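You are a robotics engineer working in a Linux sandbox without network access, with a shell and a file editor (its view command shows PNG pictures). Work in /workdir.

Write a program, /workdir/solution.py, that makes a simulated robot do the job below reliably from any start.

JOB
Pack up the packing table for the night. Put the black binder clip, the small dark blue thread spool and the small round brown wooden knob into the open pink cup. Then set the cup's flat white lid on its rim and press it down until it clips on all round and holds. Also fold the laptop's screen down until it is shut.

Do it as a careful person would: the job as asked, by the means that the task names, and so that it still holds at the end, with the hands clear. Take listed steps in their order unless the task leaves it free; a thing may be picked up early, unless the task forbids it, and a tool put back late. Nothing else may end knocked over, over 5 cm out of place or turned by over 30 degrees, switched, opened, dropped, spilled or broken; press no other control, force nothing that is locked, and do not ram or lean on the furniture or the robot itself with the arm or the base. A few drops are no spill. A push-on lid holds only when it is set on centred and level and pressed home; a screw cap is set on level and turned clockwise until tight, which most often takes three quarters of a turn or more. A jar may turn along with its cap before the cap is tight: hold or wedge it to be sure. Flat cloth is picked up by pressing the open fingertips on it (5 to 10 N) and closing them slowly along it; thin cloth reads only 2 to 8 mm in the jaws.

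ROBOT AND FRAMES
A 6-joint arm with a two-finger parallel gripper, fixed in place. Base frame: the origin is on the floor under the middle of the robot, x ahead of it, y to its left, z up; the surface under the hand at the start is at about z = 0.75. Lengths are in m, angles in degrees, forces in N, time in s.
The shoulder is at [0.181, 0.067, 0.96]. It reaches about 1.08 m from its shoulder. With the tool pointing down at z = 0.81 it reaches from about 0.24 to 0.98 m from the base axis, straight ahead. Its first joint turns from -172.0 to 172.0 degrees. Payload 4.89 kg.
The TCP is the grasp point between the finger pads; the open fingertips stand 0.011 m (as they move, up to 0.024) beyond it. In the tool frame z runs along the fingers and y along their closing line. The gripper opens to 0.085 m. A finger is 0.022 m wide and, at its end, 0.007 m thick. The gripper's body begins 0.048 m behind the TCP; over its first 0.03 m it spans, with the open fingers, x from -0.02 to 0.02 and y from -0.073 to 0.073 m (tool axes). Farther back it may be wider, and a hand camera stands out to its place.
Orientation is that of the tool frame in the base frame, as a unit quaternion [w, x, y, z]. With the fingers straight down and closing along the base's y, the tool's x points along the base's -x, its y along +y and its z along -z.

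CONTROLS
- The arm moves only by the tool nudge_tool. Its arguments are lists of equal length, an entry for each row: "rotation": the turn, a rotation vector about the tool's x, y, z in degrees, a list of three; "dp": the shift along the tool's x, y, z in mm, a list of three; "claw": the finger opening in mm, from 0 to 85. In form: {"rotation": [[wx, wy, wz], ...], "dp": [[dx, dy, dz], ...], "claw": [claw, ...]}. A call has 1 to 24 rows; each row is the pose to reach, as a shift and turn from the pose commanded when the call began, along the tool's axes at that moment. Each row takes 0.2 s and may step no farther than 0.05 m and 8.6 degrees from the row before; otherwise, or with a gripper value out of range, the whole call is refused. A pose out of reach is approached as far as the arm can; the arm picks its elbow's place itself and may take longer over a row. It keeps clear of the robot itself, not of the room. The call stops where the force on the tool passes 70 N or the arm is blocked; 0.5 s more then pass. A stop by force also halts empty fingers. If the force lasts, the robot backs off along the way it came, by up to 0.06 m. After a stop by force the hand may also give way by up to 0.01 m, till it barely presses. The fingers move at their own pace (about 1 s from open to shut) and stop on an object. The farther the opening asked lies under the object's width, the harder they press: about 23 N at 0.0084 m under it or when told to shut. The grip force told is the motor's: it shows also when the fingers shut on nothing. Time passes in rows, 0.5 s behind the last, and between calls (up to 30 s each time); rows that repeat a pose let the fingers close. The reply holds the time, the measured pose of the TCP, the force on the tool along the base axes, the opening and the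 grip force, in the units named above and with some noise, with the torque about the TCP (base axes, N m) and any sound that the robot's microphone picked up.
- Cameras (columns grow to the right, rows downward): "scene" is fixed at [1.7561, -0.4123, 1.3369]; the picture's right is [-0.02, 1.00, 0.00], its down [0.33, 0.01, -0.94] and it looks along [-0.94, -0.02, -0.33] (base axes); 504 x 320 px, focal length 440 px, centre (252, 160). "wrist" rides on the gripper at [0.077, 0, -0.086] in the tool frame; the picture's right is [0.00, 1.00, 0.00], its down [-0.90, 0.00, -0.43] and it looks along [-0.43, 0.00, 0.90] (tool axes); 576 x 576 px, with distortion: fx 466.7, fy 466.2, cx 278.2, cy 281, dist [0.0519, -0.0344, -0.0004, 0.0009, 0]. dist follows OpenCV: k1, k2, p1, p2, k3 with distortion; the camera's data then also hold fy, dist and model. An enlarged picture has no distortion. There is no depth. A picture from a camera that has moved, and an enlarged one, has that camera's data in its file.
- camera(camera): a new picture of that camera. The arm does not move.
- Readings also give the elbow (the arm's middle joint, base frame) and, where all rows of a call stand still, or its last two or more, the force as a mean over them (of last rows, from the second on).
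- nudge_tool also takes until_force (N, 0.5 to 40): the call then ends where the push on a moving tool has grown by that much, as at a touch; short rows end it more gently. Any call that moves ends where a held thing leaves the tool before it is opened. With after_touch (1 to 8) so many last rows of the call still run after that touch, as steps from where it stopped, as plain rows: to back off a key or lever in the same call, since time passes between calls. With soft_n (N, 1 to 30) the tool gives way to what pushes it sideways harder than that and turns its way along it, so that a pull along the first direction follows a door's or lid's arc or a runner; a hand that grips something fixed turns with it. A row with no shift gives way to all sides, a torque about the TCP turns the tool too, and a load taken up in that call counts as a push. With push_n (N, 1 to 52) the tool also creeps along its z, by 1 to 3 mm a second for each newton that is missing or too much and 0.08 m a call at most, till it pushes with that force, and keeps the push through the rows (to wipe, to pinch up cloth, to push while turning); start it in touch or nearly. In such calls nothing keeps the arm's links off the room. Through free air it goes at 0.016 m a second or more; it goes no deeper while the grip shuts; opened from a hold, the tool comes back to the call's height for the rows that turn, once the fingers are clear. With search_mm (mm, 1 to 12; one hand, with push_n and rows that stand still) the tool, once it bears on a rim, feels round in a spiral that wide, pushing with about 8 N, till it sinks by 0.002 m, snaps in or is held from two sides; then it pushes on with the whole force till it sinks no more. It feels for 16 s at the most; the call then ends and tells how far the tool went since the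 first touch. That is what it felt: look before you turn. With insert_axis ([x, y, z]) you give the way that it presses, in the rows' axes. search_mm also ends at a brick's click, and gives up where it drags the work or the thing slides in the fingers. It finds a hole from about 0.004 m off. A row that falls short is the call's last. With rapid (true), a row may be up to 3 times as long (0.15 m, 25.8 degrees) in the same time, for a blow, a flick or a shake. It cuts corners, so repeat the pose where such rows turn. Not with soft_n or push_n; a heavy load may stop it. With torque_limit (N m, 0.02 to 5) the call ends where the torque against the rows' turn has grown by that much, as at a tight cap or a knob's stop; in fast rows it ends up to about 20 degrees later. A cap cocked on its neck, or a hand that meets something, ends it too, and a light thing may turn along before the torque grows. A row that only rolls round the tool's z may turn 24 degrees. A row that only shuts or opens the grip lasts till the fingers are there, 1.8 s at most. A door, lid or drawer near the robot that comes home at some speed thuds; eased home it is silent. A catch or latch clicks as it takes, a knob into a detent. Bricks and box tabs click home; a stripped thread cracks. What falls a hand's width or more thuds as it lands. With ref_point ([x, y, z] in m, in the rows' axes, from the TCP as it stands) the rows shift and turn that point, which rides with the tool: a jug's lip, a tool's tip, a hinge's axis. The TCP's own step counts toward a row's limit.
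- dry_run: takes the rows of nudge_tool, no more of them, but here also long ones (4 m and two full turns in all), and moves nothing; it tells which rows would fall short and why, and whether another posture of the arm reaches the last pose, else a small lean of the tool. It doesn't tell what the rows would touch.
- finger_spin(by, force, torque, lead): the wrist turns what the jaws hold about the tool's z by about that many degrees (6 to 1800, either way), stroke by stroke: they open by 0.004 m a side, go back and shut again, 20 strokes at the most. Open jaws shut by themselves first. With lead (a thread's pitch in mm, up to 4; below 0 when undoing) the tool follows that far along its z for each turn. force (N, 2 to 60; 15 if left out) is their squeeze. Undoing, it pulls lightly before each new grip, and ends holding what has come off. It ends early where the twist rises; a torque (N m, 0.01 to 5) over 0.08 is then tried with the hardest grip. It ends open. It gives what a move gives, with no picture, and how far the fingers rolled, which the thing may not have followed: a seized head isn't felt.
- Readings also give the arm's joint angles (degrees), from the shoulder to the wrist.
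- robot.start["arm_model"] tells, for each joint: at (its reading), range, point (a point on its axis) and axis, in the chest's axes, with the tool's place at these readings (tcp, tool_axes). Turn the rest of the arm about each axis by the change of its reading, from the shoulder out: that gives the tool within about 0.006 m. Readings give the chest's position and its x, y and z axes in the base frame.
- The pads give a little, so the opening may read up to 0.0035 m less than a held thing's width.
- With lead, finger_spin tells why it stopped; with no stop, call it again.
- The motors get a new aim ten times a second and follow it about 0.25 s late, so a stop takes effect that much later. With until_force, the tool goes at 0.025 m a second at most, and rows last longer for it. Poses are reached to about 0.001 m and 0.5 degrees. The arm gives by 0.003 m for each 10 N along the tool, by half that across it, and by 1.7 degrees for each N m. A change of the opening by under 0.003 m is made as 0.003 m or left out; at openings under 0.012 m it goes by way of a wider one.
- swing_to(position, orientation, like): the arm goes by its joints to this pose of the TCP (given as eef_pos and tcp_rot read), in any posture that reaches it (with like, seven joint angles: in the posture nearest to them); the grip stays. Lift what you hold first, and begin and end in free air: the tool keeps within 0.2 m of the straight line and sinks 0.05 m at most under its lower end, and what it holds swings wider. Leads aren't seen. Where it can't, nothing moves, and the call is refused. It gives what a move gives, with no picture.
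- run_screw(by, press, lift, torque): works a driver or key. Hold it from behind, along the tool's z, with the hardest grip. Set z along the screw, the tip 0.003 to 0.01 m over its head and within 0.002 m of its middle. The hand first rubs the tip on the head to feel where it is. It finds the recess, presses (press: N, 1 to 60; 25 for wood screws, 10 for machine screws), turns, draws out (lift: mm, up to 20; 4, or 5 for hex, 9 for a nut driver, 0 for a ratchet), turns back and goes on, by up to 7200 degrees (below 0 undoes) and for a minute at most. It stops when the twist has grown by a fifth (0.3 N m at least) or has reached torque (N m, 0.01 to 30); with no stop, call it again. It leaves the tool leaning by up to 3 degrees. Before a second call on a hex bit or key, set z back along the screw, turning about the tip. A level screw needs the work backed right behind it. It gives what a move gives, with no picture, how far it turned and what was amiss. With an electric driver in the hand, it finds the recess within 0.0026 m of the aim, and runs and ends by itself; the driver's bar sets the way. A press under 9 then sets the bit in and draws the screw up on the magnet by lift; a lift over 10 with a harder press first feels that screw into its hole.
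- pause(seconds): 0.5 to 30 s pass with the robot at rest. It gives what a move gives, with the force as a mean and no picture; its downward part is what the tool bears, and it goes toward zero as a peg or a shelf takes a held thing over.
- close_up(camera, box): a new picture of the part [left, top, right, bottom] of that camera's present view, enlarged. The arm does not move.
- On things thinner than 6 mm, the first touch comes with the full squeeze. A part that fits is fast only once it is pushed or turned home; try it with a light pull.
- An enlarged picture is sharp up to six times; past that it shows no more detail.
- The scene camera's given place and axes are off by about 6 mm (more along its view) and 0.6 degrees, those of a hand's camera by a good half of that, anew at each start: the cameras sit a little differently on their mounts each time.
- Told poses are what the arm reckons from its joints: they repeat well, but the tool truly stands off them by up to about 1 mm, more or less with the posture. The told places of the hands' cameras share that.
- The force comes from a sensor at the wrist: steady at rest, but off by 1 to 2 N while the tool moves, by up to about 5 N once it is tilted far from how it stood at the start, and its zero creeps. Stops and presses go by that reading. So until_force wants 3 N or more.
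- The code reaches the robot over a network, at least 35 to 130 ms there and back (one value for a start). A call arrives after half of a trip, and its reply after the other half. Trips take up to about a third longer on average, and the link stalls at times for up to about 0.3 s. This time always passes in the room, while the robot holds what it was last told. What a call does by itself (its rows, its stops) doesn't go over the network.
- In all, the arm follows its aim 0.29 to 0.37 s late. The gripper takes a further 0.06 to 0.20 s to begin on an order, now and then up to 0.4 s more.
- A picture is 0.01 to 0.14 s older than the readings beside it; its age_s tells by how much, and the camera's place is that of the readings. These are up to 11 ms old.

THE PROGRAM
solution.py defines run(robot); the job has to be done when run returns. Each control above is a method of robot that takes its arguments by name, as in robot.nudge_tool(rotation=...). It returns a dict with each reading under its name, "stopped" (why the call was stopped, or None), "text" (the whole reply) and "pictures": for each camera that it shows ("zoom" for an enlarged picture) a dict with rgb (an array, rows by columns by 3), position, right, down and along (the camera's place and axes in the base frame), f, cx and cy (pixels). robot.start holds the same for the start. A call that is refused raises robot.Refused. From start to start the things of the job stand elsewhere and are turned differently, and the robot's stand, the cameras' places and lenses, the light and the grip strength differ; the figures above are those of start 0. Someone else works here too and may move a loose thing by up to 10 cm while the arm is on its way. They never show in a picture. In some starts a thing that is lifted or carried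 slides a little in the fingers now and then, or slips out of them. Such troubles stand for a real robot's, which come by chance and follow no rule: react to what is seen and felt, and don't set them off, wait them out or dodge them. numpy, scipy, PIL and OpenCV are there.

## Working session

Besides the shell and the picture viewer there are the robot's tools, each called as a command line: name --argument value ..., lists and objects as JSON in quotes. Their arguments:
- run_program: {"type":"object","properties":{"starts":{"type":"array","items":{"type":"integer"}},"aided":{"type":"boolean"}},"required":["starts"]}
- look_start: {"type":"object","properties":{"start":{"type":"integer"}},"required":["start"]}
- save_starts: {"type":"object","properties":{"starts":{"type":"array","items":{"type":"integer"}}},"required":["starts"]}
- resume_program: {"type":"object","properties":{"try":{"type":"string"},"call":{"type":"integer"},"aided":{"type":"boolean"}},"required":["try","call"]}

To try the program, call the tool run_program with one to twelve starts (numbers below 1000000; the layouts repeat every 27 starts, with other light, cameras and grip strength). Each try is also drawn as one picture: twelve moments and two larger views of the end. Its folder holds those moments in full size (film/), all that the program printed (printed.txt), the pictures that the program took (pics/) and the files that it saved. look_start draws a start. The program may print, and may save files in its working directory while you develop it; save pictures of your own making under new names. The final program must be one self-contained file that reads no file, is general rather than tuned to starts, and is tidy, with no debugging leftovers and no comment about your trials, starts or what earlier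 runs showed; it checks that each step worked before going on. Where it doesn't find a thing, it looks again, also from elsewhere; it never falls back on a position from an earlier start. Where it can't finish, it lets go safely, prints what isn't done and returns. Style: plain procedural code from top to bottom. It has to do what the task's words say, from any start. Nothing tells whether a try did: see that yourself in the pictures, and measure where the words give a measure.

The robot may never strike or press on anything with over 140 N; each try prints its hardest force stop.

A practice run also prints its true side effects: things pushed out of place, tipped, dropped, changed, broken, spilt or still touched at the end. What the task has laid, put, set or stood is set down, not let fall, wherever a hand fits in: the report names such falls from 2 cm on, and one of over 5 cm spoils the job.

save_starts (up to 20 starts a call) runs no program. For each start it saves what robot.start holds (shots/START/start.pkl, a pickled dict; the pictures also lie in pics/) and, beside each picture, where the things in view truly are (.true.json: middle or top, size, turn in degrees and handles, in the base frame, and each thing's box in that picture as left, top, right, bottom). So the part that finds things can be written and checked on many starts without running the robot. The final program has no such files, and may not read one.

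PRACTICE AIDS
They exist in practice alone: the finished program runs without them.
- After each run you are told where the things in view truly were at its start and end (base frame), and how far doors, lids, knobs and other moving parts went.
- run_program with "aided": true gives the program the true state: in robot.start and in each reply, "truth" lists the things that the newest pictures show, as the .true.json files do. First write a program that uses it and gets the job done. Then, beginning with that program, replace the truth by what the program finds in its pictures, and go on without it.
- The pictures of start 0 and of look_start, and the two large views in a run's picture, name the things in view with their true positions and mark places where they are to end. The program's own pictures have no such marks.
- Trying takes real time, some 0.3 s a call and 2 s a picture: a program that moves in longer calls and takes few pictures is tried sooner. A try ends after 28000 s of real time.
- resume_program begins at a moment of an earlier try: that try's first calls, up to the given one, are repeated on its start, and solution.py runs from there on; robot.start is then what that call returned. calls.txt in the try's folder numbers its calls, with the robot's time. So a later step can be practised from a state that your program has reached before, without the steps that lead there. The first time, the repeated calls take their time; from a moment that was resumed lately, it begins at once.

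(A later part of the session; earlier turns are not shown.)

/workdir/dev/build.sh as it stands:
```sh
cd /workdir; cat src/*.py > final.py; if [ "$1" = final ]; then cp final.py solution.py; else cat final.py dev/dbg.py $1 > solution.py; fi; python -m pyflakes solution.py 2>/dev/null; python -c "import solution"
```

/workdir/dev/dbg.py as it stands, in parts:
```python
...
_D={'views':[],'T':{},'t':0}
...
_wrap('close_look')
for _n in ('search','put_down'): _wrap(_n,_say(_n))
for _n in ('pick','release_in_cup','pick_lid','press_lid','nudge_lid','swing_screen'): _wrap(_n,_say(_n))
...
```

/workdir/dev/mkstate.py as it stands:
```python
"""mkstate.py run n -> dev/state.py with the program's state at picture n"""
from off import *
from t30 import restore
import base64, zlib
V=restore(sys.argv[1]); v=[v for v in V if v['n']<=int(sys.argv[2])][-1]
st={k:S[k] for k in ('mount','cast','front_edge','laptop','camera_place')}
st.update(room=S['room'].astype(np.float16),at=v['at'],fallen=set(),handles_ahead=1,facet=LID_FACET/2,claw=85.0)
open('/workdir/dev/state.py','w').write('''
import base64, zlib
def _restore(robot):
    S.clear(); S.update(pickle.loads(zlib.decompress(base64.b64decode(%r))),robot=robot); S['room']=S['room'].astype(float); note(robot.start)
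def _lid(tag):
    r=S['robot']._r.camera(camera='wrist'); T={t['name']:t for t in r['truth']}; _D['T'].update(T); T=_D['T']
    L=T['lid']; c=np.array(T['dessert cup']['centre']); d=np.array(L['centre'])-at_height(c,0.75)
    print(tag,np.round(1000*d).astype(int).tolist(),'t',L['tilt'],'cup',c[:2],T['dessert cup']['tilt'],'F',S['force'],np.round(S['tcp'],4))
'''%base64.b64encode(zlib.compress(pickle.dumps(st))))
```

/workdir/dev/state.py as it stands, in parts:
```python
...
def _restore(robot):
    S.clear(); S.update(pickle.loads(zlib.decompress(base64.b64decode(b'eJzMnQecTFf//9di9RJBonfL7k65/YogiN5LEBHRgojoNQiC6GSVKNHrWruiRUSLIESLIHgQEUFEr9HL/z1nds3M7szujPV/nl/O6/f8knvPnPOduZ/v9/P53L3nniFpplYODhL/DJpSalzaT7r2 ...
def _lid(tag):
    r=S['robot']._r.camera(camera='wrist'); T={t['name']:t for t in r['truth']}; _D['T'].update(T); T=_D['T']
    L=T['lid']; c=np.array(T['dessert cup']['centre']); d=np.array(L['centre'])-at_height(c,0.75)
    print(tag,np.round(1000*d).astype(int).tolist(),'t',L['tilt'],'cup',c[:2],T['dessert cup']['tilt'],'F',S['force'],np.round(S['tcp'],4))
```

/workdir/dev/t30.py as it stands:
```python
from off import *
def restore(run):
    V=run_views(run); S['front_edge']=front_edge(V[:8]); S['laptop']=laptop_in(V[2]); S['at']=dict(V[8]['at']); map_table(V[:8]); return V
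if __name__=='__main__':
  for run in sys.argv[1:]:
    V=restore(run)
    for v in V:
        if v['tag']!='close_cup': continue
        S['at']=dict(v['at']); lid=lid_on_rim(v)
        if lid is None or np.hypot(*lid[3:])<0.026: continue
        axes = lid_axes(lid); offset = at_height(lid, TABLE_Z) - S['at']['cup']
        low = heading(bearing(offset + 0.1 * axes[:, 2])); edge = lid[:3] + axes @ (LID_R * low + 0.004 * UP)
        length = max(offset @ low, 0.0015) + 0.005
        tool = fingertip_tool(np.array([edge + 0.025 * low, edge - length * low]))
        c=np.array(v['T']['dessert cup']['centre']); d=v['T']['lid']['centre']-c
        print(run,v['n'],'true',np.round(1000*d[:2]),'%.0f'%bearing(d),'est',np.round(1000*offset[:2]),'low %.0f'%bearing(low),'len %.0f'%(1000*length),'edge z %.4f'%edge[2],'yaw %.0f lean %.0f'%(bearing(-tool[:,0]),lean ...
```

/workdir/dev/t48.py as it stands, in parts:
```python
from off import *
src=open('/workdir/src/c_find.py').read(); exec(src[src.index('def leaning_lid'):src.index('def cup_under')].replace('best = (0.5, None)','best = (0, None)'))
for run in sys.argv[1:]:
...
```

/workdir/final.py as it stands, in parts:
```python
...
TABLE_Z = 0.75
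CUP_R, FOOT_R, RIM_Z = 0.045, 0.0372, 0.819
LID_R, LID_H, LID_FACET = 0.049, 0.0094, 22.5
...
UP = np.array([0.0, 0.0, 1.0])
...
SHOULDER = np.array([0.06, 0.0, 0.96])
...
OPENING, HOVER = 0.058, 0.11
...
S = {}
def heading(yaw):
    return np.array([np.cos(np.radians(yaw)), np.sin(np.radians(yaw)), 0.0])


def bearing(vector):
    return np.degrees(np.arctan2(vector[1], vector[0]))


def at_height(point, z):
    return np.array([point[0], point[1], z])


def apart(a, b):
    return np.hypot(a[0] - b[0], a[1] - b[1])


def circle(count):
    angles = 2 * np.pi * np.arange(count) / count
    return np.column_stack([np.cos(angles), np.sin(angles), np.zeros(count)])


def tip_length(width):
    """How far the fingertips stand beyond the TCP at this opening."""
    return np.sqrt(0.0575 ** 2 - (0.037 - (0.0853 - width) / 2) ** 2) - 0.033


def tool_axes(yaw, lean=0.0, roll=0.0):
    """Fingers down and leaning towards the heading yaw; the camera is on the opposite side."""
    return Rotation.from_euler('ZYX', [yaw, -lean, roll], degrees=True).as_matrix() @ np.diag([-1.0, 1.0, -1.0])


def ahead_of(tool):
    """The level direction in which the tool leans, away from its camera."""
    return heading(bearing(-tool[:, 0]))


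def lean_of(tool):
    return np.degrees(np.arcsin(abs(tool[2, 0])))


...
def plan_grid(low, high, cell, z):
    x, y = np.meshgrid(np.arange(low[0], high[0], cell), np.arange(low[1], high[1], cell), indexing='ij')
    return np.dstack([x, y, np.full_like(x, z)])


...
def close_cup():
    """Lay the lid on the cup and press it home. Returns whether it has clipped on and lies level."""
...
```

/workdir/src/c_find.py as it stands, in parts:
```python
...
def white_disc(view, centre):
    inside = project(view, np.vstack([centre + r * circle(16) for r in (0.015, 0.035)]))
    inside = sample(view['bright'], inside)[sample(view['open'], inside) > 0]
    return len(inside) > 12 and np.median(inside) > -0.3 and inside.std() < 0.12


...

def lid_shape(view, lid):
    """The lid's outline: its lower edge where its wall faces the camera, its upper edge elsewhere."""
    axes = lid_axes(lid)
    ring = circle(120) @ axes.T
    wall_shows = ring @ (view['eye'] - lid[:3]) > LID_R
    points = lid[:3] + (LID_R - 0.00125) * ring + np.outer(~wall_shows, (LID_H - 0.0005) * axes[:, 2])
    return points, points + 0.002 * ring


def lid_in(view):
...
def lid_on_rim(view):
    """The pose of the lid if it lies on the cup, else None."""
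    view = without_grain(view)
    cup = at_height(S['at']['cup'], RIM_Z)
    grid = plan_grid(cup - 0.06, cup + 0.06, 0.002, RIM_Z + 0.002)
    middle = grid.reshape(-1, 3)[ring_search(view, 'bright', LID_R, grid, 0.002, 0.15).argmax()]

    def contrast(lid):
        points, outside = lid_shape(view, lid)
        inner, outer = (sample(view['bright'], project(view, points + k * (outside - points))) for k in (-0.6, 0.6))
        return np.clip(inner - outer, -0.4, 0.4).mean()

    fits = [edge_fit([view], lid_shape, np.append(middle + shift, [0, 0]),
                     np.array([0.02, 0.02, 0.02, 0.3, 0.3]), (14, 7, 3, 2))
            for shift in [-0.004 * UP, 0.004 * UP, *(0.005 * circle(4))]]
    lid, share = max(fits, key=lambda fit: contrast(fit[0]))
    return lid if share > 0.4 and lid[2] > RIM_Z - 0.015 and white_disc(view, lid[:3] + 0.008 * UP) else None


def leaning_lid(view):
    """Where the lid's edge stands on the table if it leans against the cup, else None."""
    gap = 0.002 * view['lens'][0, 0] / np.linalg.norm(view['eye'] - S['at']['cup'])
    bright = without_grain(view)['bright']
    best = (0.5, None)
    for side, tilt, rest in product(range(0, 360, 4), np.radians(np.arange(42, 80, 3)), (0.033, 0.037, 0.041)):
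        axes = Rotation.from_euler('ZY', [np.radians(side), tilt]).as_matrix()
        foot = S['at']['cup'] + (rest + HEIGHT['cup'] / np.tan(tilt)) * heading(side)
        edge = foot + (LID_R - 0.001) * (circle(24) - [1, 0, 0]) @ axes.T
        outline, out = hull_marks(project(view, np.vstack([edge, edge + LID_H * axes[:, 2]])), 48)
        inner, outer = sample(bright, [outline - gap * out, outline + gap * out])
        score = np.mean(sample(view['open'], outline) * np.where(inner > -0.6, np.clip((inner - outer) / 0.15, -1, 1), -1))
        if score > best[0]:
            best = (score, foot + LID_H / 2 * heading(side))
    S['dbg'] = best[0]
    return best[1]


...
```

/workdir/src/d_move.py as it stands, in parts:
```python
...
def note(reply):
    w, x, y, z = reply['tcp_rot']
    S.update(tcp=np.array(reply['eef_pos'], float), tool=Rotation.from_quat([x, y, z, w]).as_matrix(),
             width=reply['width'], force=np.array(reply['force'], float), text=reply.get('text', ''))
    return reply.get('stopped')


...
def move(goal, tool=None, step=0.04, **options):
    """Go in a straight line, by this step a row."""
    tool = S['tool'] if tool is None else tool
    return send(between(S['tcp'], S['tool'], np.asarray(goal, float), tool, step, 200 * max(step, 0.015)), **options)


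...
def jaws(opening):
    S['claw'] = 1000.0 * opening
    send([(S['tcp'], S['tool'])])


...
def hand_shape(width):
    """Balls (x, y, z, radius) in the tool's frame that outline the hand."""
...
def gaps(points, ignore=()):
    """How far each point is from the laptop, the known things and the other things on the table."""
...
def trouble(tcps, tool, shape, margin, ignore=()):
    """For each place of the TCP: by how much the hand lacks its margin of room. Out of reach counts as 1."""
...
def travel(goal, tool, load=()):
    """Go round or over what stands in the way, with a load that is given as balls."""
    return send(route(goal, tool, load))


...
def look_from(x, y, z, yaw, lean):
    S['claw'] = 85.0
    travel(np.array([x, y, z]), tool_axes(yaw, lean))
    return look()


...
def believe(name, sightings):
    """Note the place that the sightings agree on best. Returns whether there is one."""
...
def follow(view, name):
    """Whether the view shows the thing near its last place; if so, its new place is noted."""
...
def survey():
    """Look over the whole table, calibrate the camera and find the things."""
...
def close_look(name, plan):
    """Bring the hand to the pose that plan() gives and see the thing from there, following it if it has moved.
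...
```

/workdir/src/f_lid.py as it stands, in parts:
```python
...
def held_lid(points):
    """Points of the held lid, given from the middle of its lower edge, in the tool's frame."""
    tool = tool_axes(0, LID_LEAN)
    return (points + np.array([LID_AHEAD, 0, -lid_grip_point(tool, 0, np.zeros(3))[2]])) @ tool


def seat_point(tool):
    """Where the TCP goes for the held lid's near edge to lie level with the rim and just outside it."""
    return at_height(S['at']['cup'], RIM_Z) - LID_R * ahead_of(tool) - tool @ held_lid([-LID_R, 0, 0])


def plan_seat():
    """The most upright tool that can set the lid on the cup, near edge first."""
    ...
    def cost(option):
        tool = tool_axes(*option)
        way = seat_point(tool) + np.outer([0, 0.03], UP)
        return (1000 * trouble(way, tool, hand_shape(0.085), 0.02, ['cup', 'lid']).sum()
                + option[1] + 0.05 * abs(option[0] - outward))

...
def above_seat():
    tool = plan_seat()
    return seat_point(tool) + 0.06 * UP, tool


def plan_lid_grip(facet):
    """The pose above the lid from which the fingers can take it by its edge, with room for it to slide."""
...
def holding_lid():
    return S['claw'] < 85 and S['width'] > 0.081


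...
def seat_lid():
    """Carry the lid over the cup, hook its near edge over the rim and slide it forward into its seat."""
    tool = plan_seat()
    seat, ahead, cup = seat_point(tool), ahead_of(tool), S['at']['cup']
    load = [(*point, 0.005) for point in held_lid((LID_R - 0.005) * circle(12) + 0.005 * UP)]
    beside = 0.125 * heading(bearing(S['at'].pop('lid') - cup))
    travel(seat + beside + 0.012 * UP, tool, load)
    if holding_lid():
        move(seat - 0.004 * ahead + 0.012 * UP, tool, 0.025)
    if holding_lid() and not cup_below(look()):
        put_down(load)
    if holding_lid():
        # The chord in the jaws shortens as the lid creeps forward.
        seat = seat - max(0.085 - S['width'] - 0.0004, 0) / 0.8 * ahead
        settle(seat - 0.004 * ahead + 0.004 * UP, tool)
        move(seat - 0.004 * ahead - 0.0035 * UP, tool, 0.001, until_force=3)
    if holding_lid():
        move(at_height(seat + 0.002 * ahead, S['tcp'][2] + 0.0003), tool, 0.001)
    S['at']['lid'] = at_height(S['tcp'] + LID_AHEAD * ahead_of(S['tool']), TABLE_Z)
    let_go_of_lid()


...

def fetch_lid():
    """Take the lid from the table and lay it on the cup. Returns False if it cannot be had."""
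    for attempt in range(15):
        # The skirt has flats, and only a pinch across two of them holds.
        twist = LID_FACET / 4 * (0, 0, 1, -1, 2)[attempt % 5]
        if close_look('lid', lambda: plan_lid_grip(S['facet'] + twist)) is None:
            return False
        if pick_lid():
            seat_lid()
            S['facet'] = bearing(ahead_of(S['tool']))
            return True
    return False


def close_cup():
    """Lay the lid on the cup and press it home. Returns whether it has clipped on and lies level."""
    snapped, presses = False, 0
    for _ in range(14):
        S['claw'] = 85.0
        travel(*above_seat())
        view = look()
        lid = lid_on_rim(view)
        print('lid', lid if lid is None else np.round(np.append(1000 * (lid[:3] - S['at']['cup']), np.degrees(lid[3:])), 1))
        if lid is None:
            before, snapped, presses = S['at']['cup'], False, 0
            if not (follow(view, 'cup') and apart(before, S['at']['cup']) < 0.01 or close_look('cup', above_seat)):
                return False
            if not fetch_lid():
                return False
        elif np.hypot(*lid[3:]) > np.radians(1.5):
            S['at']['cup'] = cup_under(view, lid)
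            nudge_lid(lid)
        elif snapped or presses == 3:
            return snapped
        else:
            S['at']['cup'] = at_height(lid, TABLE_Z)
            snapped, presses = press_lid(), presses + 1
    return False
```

```bash
cd /workdir && python - <<'EOF'
p='/workdir/src/c_find.py'; s=open(p).read()
s=s.replace("    S['dbg'] = best[0]\n","")
s=s.replace("grid = plan_grid(cup - 0.06, cup + 0.06, 0.002, RIM_Z + 0.002)","grid = plan_grid(cup - 0.11, cup + 0.11, 0.002, RIM_Z + 0.002)")
s=s.replace('''    return lid if share > 0.4 and lid[2] > RIM_Z - 0.015 and white_disc(view, lid[:3] + 0.008 * UP) else None
''','''    borne = lid[2] > RIM_Z - 0.015 and (level(lid) or apart(lid, cup) < CUP_R)
    return lid if share > 0.4 and borne and white_disc(view, lid[:3] + 0.008 * UP) else None
''')
s=s.replace('''def lid_shape(view, lid):''','''def level(lid):
    return np.hypot(lid[3], lid[4]) < np.radians(1.5)


def lid_shape(view, lid):''')
open(p,'w').write(s)

p='/workdir/src/f_lid.py'; s=open(p).read()
s=s.replace('''        way = seat_point(tool) + np.outer([0, 0.03], UP)
''','''        way = seat_point(tool) + [0 * UP, 0.03 * UP, -0.06 * ahead_of(tool), -0.12 * ahead_of(tool)]
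''')
s=s.replace('''    seat, ahead, cup = seat_point(tool), ahead_of(tool), S['at']['cup']
    load = [(*point, 0.005) for point in held_lid((LID_R - 0.005) * circle(12) + 0.005 * UP)]
    beside = 0.125 * heading(bearing(S['at'].pop('lid') - cup))
    travel(seat + beside + 0.012 * UP, tool, load)
    if holding_lid():
        move(seat - 0.004 * ahead + 0.012 * UP, tool, 0.025)
''','''    seat, ahead = seat_point(tool), ahead_of(tool)
    load = [(*point, 0.005) for point in held_lid((LID_R - 0.005) * circle(12) + 0.005 * UP)]
    del S['at']['lid']
    travel(seat - 0.12 * ahead + 0.006 * UP, tool, load)
    if holding_lid():
        move(seat - 0.004 * ahead + 0.006 * UP, tool, 0.015)
''')
s=s.replace('''def fetch_lid():''','''def lay_lid_flat(foot):
    """Take a lid that leans against the cup by its top, stand it on a free spot and let it down along a finger."""
    cup = S['at']['cup']
    out = heading(bearing(foot - cup))

    def pinch(tool, stand):
        upright = UP - tool[2, 1] * tool[:, 1]
        return stand + 0.081 * upright / np.linalg.norm(upright) - tip_length(LID_H) * tool[:, 2]

    def hook(tool):
        finger = [0, -np.sign(tool[:, 1] @ out) * OPENING / 2, tip_length(OPENING)]
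        return at_height(cup + 0.012 * out, RIM_Z + 0.005) - tool @ finger

    def cost(option):
        tool = tool_axes(*option)
        way = [hook(tool) + 0.04 * UP, hook(tool), pinch(tool, foot)]
        return (1000 * trouble(way, tool, hand_shape(OPENING), 0.015, ['cup']).sum()
                + abs(option[1]) + 60 * abs(tool[:, 2] @ out - 0.17))

    yaws = [yaw for yaw in bearing(out) + np.arange(-270, 271, 180) if -165 <= yaw <= 75]
    yaw, lean, roll = min(product(yaws, range(-20, 21, 5), range(-20, 21, 5)), key=cost)
    tool = tool_axes(yaw, lean, roll)
    S['claw'] = 1000 * OPENING
    travel(hook(tool) + 0.04 * UP, tool)
    if not move(hook(tool), tool, 0.005, until_force=4) and not move(pinch(tool, foot), tool, 0.004, until_force=5):
        jaws(0)
    if S['claw'] == 0 and S['width'] > 0.005:
        move(S['tcp'] + 0.01 * UP, tool, 0.005)
        tool = tool_axes(yaw, lean)
        load = [(*tool.T @ (LID_R * (UP + x * ahead_of(tool) + z * UP) - pinch(tool, 0 * UP)), 0.005)
                for x, z, _ in circle(12)]
        spots = plan_grid(cup - 0.3, cup + 0.3, 0.02, TABLE_Z).reshape(-1, 3)
        spots = spots[spots[:, 0] > S['front_edge'] + 0.075]
        lack = sum(trouble(pinch(tool, spots + k * LID_R * out), tool, hand_shape(OPENING), 0.02) for k in (-1, 1))
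        lack += np.maximum(LID_R + 0.035 - gaps(spots), 0)
        foot = spots[np.argmin(20 * lack + np.linalg.norm(spots - foot, axis=1))] + LID_R * out
        if not travel(pinch(tool, foot) + 0.012 * UP, tool, load):
            move(pinch(tool, foot) - 0.004 * UP, tool, 0.002, until_force=3)
            jaws(OPENING)
            for tilt in np.radians([70, 60, 50, 40, 28]):
                top = foot + 2 * LID_R * (np.sin(tilt) * UP - np.cos(tilt) * out)
                move(top + 0.024 * out - 0.015 * UP - tip_length(OPENING) * tool[:, 2], tool, 0.006)
            move(S['tcp'] - 0.02 * out, tool, 0.005)
    jaws(OPENING)
    S['at']['lid'] = at_height(S['tcp'] + 0.03 * out, TABLE_Z)
    move(S['tcp'] + 0.08 * UP, tool, 0.02)


def find_fallen_lid():
    """Look round the cup for the lid, and lay it flat if it leans there."""
    for _ in range(3):
        outward = bearing(S['at']['cup'] - SHOULDER)
        view = look_from(*(S['at']['cup'] - 0.14 * heading(outward))[:2], 1.0, outward, 0)
        foot = None if believe('lid', lid_in(view)) else leaning_lid(view)
        if foot is None:
            return
        S['at'].pop('lid', None)
        lay_lid_flat(foot)


def fetch_lid():''')
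s=s.replace('''    snapped, presses = False, 0
    for _ in range(14):''','''    snapped, presses = False, 0
    for turn in range(16):''')
s=s.replace('''            before, snapped, presses = S['at']['cup'], False, 0
            if not (follow(view, 'cup') and apart(before, S['at']['cup']) < 0.01 or close_look('cup', above_seat)):
                return False
            if not fetch_lid():
                return False
        elif np.hypot(*lid[3:]) > np.radians(1.5):
''','''            before, snapped, presses = S['at']['cup'], False, 0
            if turn > 0:
                find_fallen_lid()
            in_place = turn == 0 and follow(view, 'cup') and apart(before, S['at']['cup']) < 0.01
            if not (in_place or close_look('cup', above_seat)) or not fetch_lid():
                return False
        elif not level(lid):
''')
open(p,'w').write(s)
EOF
sed -i "s/for _n in ('search','put_down')/for _n in ('search','put_down','lay_lid_flat')/" dev/dbg.py
cat > dev/x_lean.py <<'EOF'
def _state():
    r=S['robot']._r.camera(camera='scene'); _D['T'].update({t['name']:t for t in r['truth']})
    r=S['robot']._r.camera(camera='wrist'); _D['T'].update({t['name']:t for t in r['truth']})
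    L=_D['T']['lid']; c=np.array(_D['T']['dessert cup']['centre']); d=np.array(L['centre'])-at_height(c,0.75)
    return L,c,d,'[r%.0f a%.0f z%.0f t%d]'%(1000*np.hypot(*d[:2]),bearing(d),1000*d[2],L['tilt'])
def _run(robot):
    S.clear()
    S.update(robot=robot, claw=85.0, mount=np.zeros(8), at={}, fallen=set(), laptop=None, room=np.ones((1, 1)), handles_ahead=1,facet=LID_FACET/2)
    note(robot.start)
    S['camera_place'] = S['tool'].T @ (np.array(robot.start['pictures']['wrist']['position']) - S['tcp'])
    survey(); close_look('cup',above_seat); c0=S['at']['cup']
    for dist,side in ((0.07,0),(-0.05,0),(0.03,0.055),(0.055,0),(0.0,-0.06),(0.085,0)):
        for k in range(4):
            L,c,d,txt=_state(); S['at']['lid']=at_height(L['centre'],TABLE_Z); S['at']['cup']=at_height(c,TABLE_Z)
            S['claw']=85.0; travel(*plan_lid_grip(L['yaw']+11.25))
            if pick_lid(): break
        if not holding_lid(): print('no lid'); return
        S['at'].pop('lid'); tool=plan_seat(); a=ahead_of(tool)
        if dist<0: tool=tool_axes(bearing(a),lean_of(tool)+8)
        seat=seat_point(tool)
        move(at_height(S['tcp'],seat[2]+0.012),None,0.02); move(seat-0.125*a+0.012*UP,tool,0.02); move(seat-dist*a+side*np.cross(UP,a)+0.012*UP,tool,0.02); move(S['tcp']-0.007*UP)
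        jaws(0.085); move(S['tcp']-0.01*a,None,0.005); move(S['tcp']+0.06*UP,None,0.02)
        travel(*above_seat()); L,c,d,txt=_state(); out='drop %.0f %.0f: %s'%(1000*dist,1000*side,txt)
        find_fallen_lid()
        L,c,d,txt=_state(); out+=' -> '+txt+' cup %.0f'%(1000*apart(c,c0))
        print(out)
        if L['tilt']>3 or d[2]>0.02: return
pick_lid=[c.cell_contents for c in pick_lid.__closure__ if getattr(c.cell_contents,'__name__','')=='pick_lid'][0]
EOF
sh dev/build.sh dev/x_lean.py
```

```text
(no output)
```

run_program --starts '[1,32,7]' --aided true

```text
start 1: the program ran to its end; ended at 215 s after 146 calls; force stops 0; side effects: none; picture: runs/036_start1/film.png
truly, at the start (base frame, m): binder clip middle [0.504, -0.077, 0.758], turned -174.0 degrees; dessert cup middle [0.532, -0.802, 0.785], turned 97.0 degrees; thread spool middle [0.476, -0.469, 0.765], turned -106.0 degrees; drawer knob middle [0.324, -0.892, 0.762], turned 29.0 degrees; laptop lid middle [0.557, -0.487, 0.853], turned to 128.0 degrees (shut 0.0, open 135.0)
truly, at the end (base frame, m): 
truly, parts that move: laptop lid turns from 0 (shut) to 135 (open) degrees: 128 at the start, 128 to 128 on the way, 128 at the end; snap press lever turns from 0 (shut) to 55 (open) degrees: -0 at the start, -0 to -0 on the way, -0 at the end
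found clip:13 spool:2 knob:1 cup:1 lid:1 True
  63 lay_lid_flat None [50, 0, 0] w 0.058
drop 70 0: [r55 a139 z46 t63] -> [r173 a141 z5 t0] cup 1
drop -50 0: [r173 a141 z5 t0] -> [r173 a141 z5 t0] cup 1
no lid
t 215.0 cpu 17 calls 126 pics 12

start 32: the program ran to its end; ended at 192 s after 122 calls; force stops 0; side effects: none; picture: runs/036_start32/film.png
truly, at the start (base frame, m): binder clip middle [0.586, -0.116, 0.758], turned 108.0 degrees; dessert cup middle [0.462, -0.759, 0.785], turned 164.0 degrees; thread spool middle [0.436, -0.421, 0.765], turned 84.0 degrees; drawer knob middle [0.352, -0.624, 0.762], turned 171.0 degrees; laptop lid middle [0.607, -0.387, 0.853], turned to 128.0 degrees (shut 0.0, open 135.0); tape packet middle [0.01, -0.8, 0.947], turned 172.0 degrees; vest box middle [0.01, -0.798, 0.897], turned -179.0 degrees
truly, at the end (base frame, m): binder clip middle [0.586, -0.116, 0.758], turned 108.0 degrees; dessert cup middle [0.462, -0.759, 0.785], turned 164.0 degrees; thread spool middle [0.436, -0.421, 0.765], turned 84.0 degrees; drawer knob middle [0.352, -0.624, 0.762], turned 171.0 degrees; laptop lid middle [0.607, -0.387, 0.853], turned to 128.0 degrees (shut 0.0, open 135.0); bag of keys middle [0.45, -0.951, 0.79], turned 180.0 degrees; lid middle [0.518, -0.832, 0.755], turned -146.0 degrees; bits tray middle [0.45, -0.95, 0.775], turned 180.0 degrees; order pad middle [0.662, -0.985, 0.831], turned -180.0 degrees; order pad middle [0.67, -1.012, 0.864], turned -180.0 degrees; paper tray middle [0.68, -0.94, 0.787], turned -180.0 degrees; order pad middle [0.692, -0.972, 0.806], turned -180.0 degrees; order pad middle [0.696, -0.999, 0.849], turned -180.0 degrees; snack wrapper middle [0.74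, -0.802, 0.775], turned -180.0 degrees; crumpled tissue middle [0.722, -0.685, 0.77], turned -160.0 degrees; label box middle [0.035, -0.798, 0.81], turned 179.0 degrees
truly, parts that move: laptop lid turns from 0 (shut) to 135 (open) degrees: 128 at the start, 128 to 128 on the way, 128 at the end
found clip:14 spool:1 knob:2 cup:2 lid:2 True
  63 lay_lid_flat None [-154, 0, 0] w 0.0587
drop 70 0: [r55 a117 z46 t64] -> [r158 a96 z5 t0] cup 1
  92 lay_lid_flat None [2, 0, -20] w 0.0581
  101 lay_lid_flat None [2, 0, -20] w 0.0583
  110 lay_lid_flat None [2, 0, -20] w 0.0581
drop -50 0: [r92 a-53 z5 t180] -> [r92 a-53 z5 t180] cup 1
t 192.2 cpu 19 calls 110 pics 14

start 7: the program ran to its end; ended at 157 s after 112 calls; force stops 0; side effects: none; picture: runs/036_start7/film.png
truly, at the start (base frame, m): binder clip middle [0.362, 0.127, 0.758], turned 42.0 degrees; dessert cup middle [0.407, -0.767, 0.785], turned 25.0 degrees; thread spool middle [0.451, -0.231, 0.765], turned 141.0 degrees; drawer knob middle [0.342, -0.622, 0.762], turned -78.0 degrees; laptop lid middle [0.557, -0.387, 0.853], turned to 128.0 degrees (shut 0.0, open 135.0); lid middle [0.42, -0.63, 0.755], turned 180.0 degrees
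truly, at the end (base frame, m): binder clip middle [0.362, 0.127, 0.758], turned 42.0 degrees; dessert cup middle [0.407, -0.767, 0.785], turned 25.0 degrees; thread spool middle [0.451, -0.231, 0.765], turned 141.0 degrees; drawer knob middle [0.342, -0.622, 0.762], turned -78.0 degrees; laptop lid middle [0.557, -0.387, 0.853], turned to 128.0 degrees (shut 0.0, open 135.0); lid middle [0.449, -0.857, 0.784], turned -174.0 degrees; bag of keys middle [0.4, -0.951, 0.79], turned 180.0 degrees; bits tray middle [0.4, -0.95, 0.775], turned 180.0 degrees; crumpled tissue middle [0.672, -0.685, 0.77], turned -160.0 degrees; tape packet middle [-0.04, -0.8, 0.947], turned 172.0 degrees; vest box middle [-0.04, -0.798, 0.897], turned -179.0 degrees; snack wrapper middle [0.69, -0.802, 0.775], turned -180.0 degrees
truly, parts that move: laptop lid turns from 0 (shut) to 135 (open) degrees: 128 at the start, 128 to 128 on the way, 128 at the end; snap press lever turns from 0 (shut) to 55 (open) degrees: -0 at the start, -0 to -0 on the way, -0 at the end
found clip:13 spool:1 knob:1 cup:1 lid:2 True
  63 lay_lid_flat None [-154, 0, 0] w 0.0577
drop 70 0: [r55 a116 z45 t64] -> [r130 a43 z5 t0] cup 1
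  ! 75 None stopped in row 3: the held thing left th  [0.4789, -0.6581, 0.785] w 0.0771
drop -50 0: [r99 a-65 z34 t142] -> [r99 a-65 z34 t142] cup 1
t 156.3 cpu 15 calls 98 pics 12
```

```bash
cd /workdir/dev && python mkstate.py 031_start37 180 && cat > x_far.py <<'EOF'
def _run(robot):
    _restore(robot); _lid('start'); find_fallen_lid(); _lid('after'); print(close_cup()); _lid('end')
EOF
sh build.sh "dev/state.py dev/x_far.py"; sed -n 176,182p ../runs/031_start37/calls.txt | cut -c1-150
```

```text
176 283.3 s nudge_tool
177 284.7 s nudge_tool
178 286.4 s nudge_tool
179 287.3 s nudge_tool
180 287.4 s camera
181 291.0 s nudge_tool
182 291.9 s nudge_tool
```

resume_program --try "031_start37" --call 180 --aided true

```text
start 37: the program ran to its end; ended at 331 s after 31 calls; force stops 0; side effects: none; picture: runs/037_start37/film.png
truly, at the start (base frame, m): binder clip middle [0.47, -0.113, 0.758], turned -150.0 degrees; dessert cup middle [0.585, -0.743, 0.785], turned -174.0 degrees; thread spool middle [0.532, -0.256, 0.765], turned -20.0 degrees; drawer knob middle [0.41, -0.725, 0.762], turned 57.0 degrees; laptop lid middle [0.607, -0.387, 0.853], turned to 128.0 degrees (shut 0.0, open 135.0); lid middle [0.47, -0.63, 0.755], turned 180.0 degrees
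truly, at the end (base frame, m): dessert cup middle [0.584, -0.746, 0.785], turned -176.0 degrees; laptop lid middle [0.607, -0.387, 0.853], turned to 128.0 degrees (shut 0.0, open 135.0); lid middle [0.584, -0.746, 0.818], turned -176.0 degrees; crumpled tissue middle [0.722, -0.685, 0.77], turned -160.0 degrees; snack wrapper middle [0.74, -0.802, 0.775], turned -180.0 degrees; paper tray middle [0.68, -0.94, 0.787], turned -180.0 degrees; bag of keys middle [0.45, -0.951, 0.79], turned 180.0 degrees; bits tray middle [0.45, -0.95, 0.775], turned -180.0 degrees; order pad middle [0.662, -0.985, 0.831], turned -180.0 degrees; order pad middle [0.692, -0.972, 0.806], turned -180.0 degrees; order pad middle [0.67, -1.012, 0.864], turned -180.0 degrees; paper cup middle [0.91, -0.68, 0.798], turned -180.0 degrees; laptop middle [0.78, -0.35, 0.757], turned 102.0 degrees
truly, parts that move: laptop lid turns from 0 (shut) to 135 (open) degrees: 128 at the start, 128 to 128 on the way, 128 at the end
start [2, 2, 72] t 5 cup [ 0.585 -0.743] 0 F [0.1 0.3 0.1] [ 0.568  -0.7167  0.8945]
after [2, 2, 72] t 5 cup [ 0.585 -0.743] 0 F [ 0.5 -0.1 -0.4] [ 0.5085 -0.6306  0.9996]
lid [-2.6  4.6 69.3 -4.   3.6]
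  13 nudge_lid None [-115, 0, 0] w 0.0852
lid [-2.6 -2.1 66.9 -0.2  0.2]
  ! 24 press_lid  ['heard: snap'] [0.5887, -0.7528, 0.8469] w 0.0
pressed -0.0067 14
  25 press_lid True [-55, 6, 0] w 0.0
lid [ 0.5  0.2 65.8 -0.2  0.1]
True
end [0, 0, 68] t 0 cup [ 0.584 -0.746] 0 F [ 0.5 -0.2  0.2] [ 0.5619 -0.7155  0.8952]
t 330.9 cpu 4 calls 28 pics 4
```

```bash
cd /workdir && python - <<'EOF'
p='dev/x_lean.py'; s=open(p).read()
s=s.replace("for dist,side in ((0.07,0),(-0.05,0),(0.03,0.055),(0.055,0),(0.0,-0.06),(0.085,0)):","for dist,side in ((0.07,75),(0.065,-160),(0.075,20),(0.06,110),(0.085,-60)):")
s=s.replace("tool=plan_seat(); a=ahead_of(tool)","tool=tool_axes(side if side<100 else 88,12); a=ahead_of(tool)")
s=s.replace("move(at_height(S['tcp'],seat[2]+0.012),None,0.02); move(seat-0.125*a+0.012*UP,tool,0.02); move(seat-dist*a+side*np.cross(UP,a)+0.012*UP,tool,0.02); move(S['tcp']-0.007*UP)",
"move(at_height(S['tcp'],seat[2]+0.02),None,0.02); travel(seat-dist*a+0.03*UP,tool,[(0,0,0,0.01)]); move(S['tcp']-0.025*UP)")
s=s.replace("(1000*dist,1000*side,txt)","(1000*dist,side,txt)").replace("travel(*above_seat()); L,c","travel(*above_seat()); look_from(*(S['at']['cup']-0.1*heading(-60))[:2],1.05,-60,0); L,c")
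open(p,'w').write(s)
EOF
sh dev/build.sh dev/x_lean.py
```

```text
(no output)
```

run_program --starts '[7,5,11,6]' --aided true

```text
start 7: the program crashed; ended at 68 s after 41 calls; force stops 0; side effects: snack cup/cap is still touched; picture: runs/038_start7/film.png
truly, at the start (base frame, m): binder clip middle [0.362, 0.127, 0.758], turned 42.0 degrees; dessert cup middle [0.407, -0.767, 0.785], turned 25.0 degrees; thread spool middle [0.451, -0.231, 0.765], turned 141.0 degrees; drawer knob middle [0.342, -0.622, 0.762], turned -78.0 degrees; laptop lid middle [0.557, -0.387, 0.853], turned to 128.0 degrees (shut 0.0, open 135.0); lid middle [0.42, -0.63, 0.755], turned 180.0 degrees
truly, at the end (base frame, m): binder clip middle [0.362, 0.127, 0.758], turned 42.0 degrees; dessert cup middle [0.407, -0.767, 0.785], turned 25.0 degrees; thread spool middle [0.451, -0.231, 0.765], turned 141.0 degrees; drawer knob middle [0.342, -0.622, 0.762], turned -78.0 degrees; laptop lid middle [0.557, -0.387, 0.853], turned to 128.0 degrees (shut 0.0, open 135.0); lid middle [0.401, -0.803, 0.854], turned -29.0 degrees; bag of keys middle [0.4, -0.951, 0.79], turned 180.0 degrees; bits tray middle [0.4, -0.95, 0.775], turned -180.0 degrees; paper tray middle [0.63, -0.94, 0.787], turned -180.0 degrees; snack wrapper middle [0.69, -0.802, 0.775], turned -180.0 degrees; crumpled tissue middle [0.672, -0.685, 0.77], turned -160.0 degrees; vest box middle [-0.04, -0.798, 0.897], turned -179.0 degrees; tape packet middle [-0.04, -0.8, 0.947], turned 172.0 degrees
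truly, parts that move: laptop lid turns from 0 (shut) to 135 (open) degrees: 128 at the start, 128 to 128 on the way, 128 at the end; snap press lever turns from 0 (shut) to 55 (open) degrees: -0 at the start, -0 to -0 on the way, -0 at the end
found clip:14 spool:1 knob:2 cup:1 lid:1 True
t 67.9 cpu 10 calls 38 pics 9
Traceback (most recent call last):
  File "solution.py", line 1471, in run
    try: _run(_Spy(robot))
         ~~~~^^^^^^^^^^^^^
  File "solution.py", line 1494, in _run
    move(at_height(S['tcp'],seat[2]+0.02),None,0.02); travel(seat-dist*a+0.03*UP,tool,[(0,0,0,0.01)]); move(S['tcp']-0.025*UP)
                                                      ~~~~~~^^^^^^^^^^^^^^^^^^^^^^^^^^^^^^^^^^^^^^^^^
  File "solution.py", line 744, in travel
    return send(route(goal, tool, load))
  File "solution.py", line 621, in send
    stopped = note(S['robot'].nudge_tool(
                   ~~~~~~~~~~~~~~~~~~~~~^
  File "solution.py", line 1438, in g
    r=f(**kw); s.n+=1; _D['t']=r.get('time',_D['t'])
Refused: row 1 steps farther than a row can; nothing moved

start 5: the program ran to its end; ended at 85 s after 55 calls; force stops 0; side effects: none; picture: runs/038_start5/film.png
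truly, at the start (base frame, m): binder clip middle [0.586, -0.116, 0.758], turned 108.0 degrees; dessert cup middle [0.462, -0.759, 0.785], turned 164.0 degrees; thread spool middle [0.436, -0.421, 0.765], turned 84.0 degrees; drawer knob middle [0.352, -0.624, 0.762], turned 171.0 degrees; laptop lid middle [0.607, -0.387, 0.853], turned to 128.0 degrees (shut 0.0, open 135.0); lid middle [0.47, -0.63, 0.755], turned 180.0 degrees
truly, at the end (base frame, m): binder clip middle [0.586, -0.116, 0.758], turned 108.0 degrees; dessert cup middle [0.462, -0.759, 0.785], turned 164.0 degrees; thread spool middle [0.436, -0.421, 0.765], turned 84.0 degrees; drawer knob middle [0.352, -0.624, 0.762], turned 171.0 degrees; laptop lid middle [0.607, -0.387, 0.853], turned to 128.0 degrees (shut 0.0, open 135.0); lid middle [0.454, -0.784, 0.821], turned -73.0 degrees; bag of keys middle [0.45, -0.951, 0.79], turned 180.0 degrees; bits tray middle [0.45, -0.95, 0.775], turned -180.0 degrees; crumpled tissue middle [0.722, -0.685, 0.77], turned -160.0 degrees; tape packet middle [0.01, -0.8, 0.947], turned 172.0 degrees; vest box middle [0.01, -0.798, 0.897], turned -179.0 degrees; label box middle [0.035, -0.798, 0.81], turned 179.0 degrees; snack wrapper middle [0.74, -0.802, 0.775], turned -180.0 degrees
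truly, parts that move: laptop lid turns from 0 (shut) to 135 (open) degrees: 128 at the start, 128 to 128 on the way, 128 at the end
found clip:17 spool:2 knob:1 cup:0 lid:2 True
drop 70 75: [r26 a-108 z71 t10] -> [r26 a-108 z71 t10] cup 1
t 83.8 cpu 14 calls 49 pics 11

start 11: the program ran to its end; ended at 440 s after 271 calls; force stops 0; side effects: none; picture: runs/038_start11/film.png
truly, at the start (base frame, m): binder clip middle [0.423, -0.044, 0.758], turned -11.0 degrees; dessert cup middle [0.528, -0.682, 0.785], turned -178.0 degrees; thread spool middle [0.509, -0.111, 0.765], turned -80.0 degrees; drawer knob middle [0.313, -0.658, 0.762], turned 22.0 degrees; laptop lid middle [0.557, -0.387, 0.853], turned to 128.0 degrees (shut 0.0, open 135.0); lid middle [0.42, -0.63, 0.755], turned 180.0 degrees; tape packet middle [-0.04, -0.8, 0.947], turned 172.0 degrees; vest box middle [-0.04, -0.798, 0.897], turned -179.0 degrees
truly, at the end (base frame, m): binder clip middle [0.423, -0.044, 0.758], turned -11.0 degrees; dessert cup middle [0.528, -0.682, 0.785], turned -178.0 degrees; thread spool middle [0.509, -0.111, 0.765], turned -80.0 degrees; drawer knob middle [0.313, -0.658, 0.762], turned 22.0 degrees; laptop lid middle [0.563, -0.389, 0.853], turned to 128.0 degrees (shut 0.0, open 135.0); lid middle [0.479, -0.603, 0.755], turned -4.0 degrees; crumpled tissue middle [0.672, -0.685, 0.77], turned -160.0 degrees; snack wrapper middle [0.69, -0.802, 0.775], turned -180.0 degrees; laptop middle [0.735, -0.349, 0.757], turned 103.0 degrees; bag of keys middle [0.4, -0.951, 0.79], turned 180.0 degrees
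truly, parts that move: laptop lid turns from 0 (shut) to 135 (open) degrees: 128 at the start, 128 to 128 on the way, 128 at the end
found clip:16 spool:2 knob:1 cup:2 lid:1 True
  65 lay_lid_flat None [-30, 0, 0] w 0.0588
  74 lay_lid_flat None [-90, 0, 10] w 0.0588
  83 lay_lid_flat None [-90, 0, 10] w 0.058
drop 70 75: [r53 a-120 z46 t64] -> [r142 a-149 z5 t0] cup 1
  121 lay_lid_flat None [-74, 0, 0] w 0.058
  130 lay_lid_flat None [-90, 0, 10] w 0.0577
  139 lay_lid_flat None [-90, 0, 10] w 0.058
drop 65 -160: [r56 a22 z45 t63] -> [r123 a-134 z5 t0] cup 1
  175 lay_lid_flat None [-70, 0, 0] w 0.058
drop 75 20: [r57 a-161 z44 t61] -> [r164 a-158 z5 t0] cup 1
  216 lay_lid_flat None [-22, 0, 0] w 0.058
drop 60 110: [r53 a-110 z47 t67] -> [r147 a-147 z5 t0] cup 1
drop 85 -60: [r93 a122 z5 t0] -> [r93 a122 z5 t0] cup 1
t 439.4 cpu 37 calls 241 pics 25

start 6: the program ran to its end; ended at 82 s after 55 calls; force stops 0; side effects: none; picture: runs/038_start6/film.png
truly, at the start (base frame, m): binder clip middle [0.342, 0.047, 0.758], turned -93.0 degrees; dessert cup middle [0.521, -0.749, 0.785], turned 19.0 degrees; thread spool middle [0.503, -0.094, 0.765], turned -170.0 degrees; drawer knob middle [0.405, -0.74, 0.762], turned 149.0 degrees; laptop lid middle [0.557, -0.387, 0.853], turned to 128.0 degrees (shut 0.0, open 135.0); laptop middle [0.73, -0.35, 0.757], turned 102.0 degrees
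truly, at the end (base frame, m): binder clip middle [0.342, 0.047, 0.758], turned -93.0 degrees; dessert cup middle [0.521, -0.749, 0.785], turned 19.0 degrees; thread spool middle [0.503, -0.094, 0.765], turned -170.0 degrees; drawer knob middle [0.405, -0.74, 0.762], turned 149.0 degrees; laptop lid middle [0.557, -0.387, 0.853], turned to 128.0 degrees (shut 0.0, open 135.0); lid middle [0.497, -0.771, 0.82], turned -77.0 degrees; crumpled tissue middle [0.672, -0.685, 0.77], turned -160.0 degrees; snack wrapper middle [0.69, -0.803, 0.775], turned 180.0 degrees; bag of keys middle [0.4, -0.951, 0.79], turned 180.0 degrees; bits tray middle [0.4, -0.95, 0.775], turned 180.0 degrees; paper tray middle [0.63, -0.94, 0.787], turned 180.0 degrees; order pad middle [0.612, -0.985, 0.831], turned 180.0 degrees; order pad middle [0.642, -0.972, 0.806], turned 180.0 degrees; order pad middle [0.62, -1.012, 0.864], turned 180.0 degrees
truly, parts that move: laptop lid turns from 0 (shut) to 135 (open) degrees: 128 at the start, 128 to 128 on the way, 128 at the end
found spool:3 knob:2 cup:1 lid:2 True
drop 70 75: [r33 a-137 z70 t11] -> [r33 a-137 z70 t11] cup 1
t 81.0 cpu 12 calls 49 pics 11
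```

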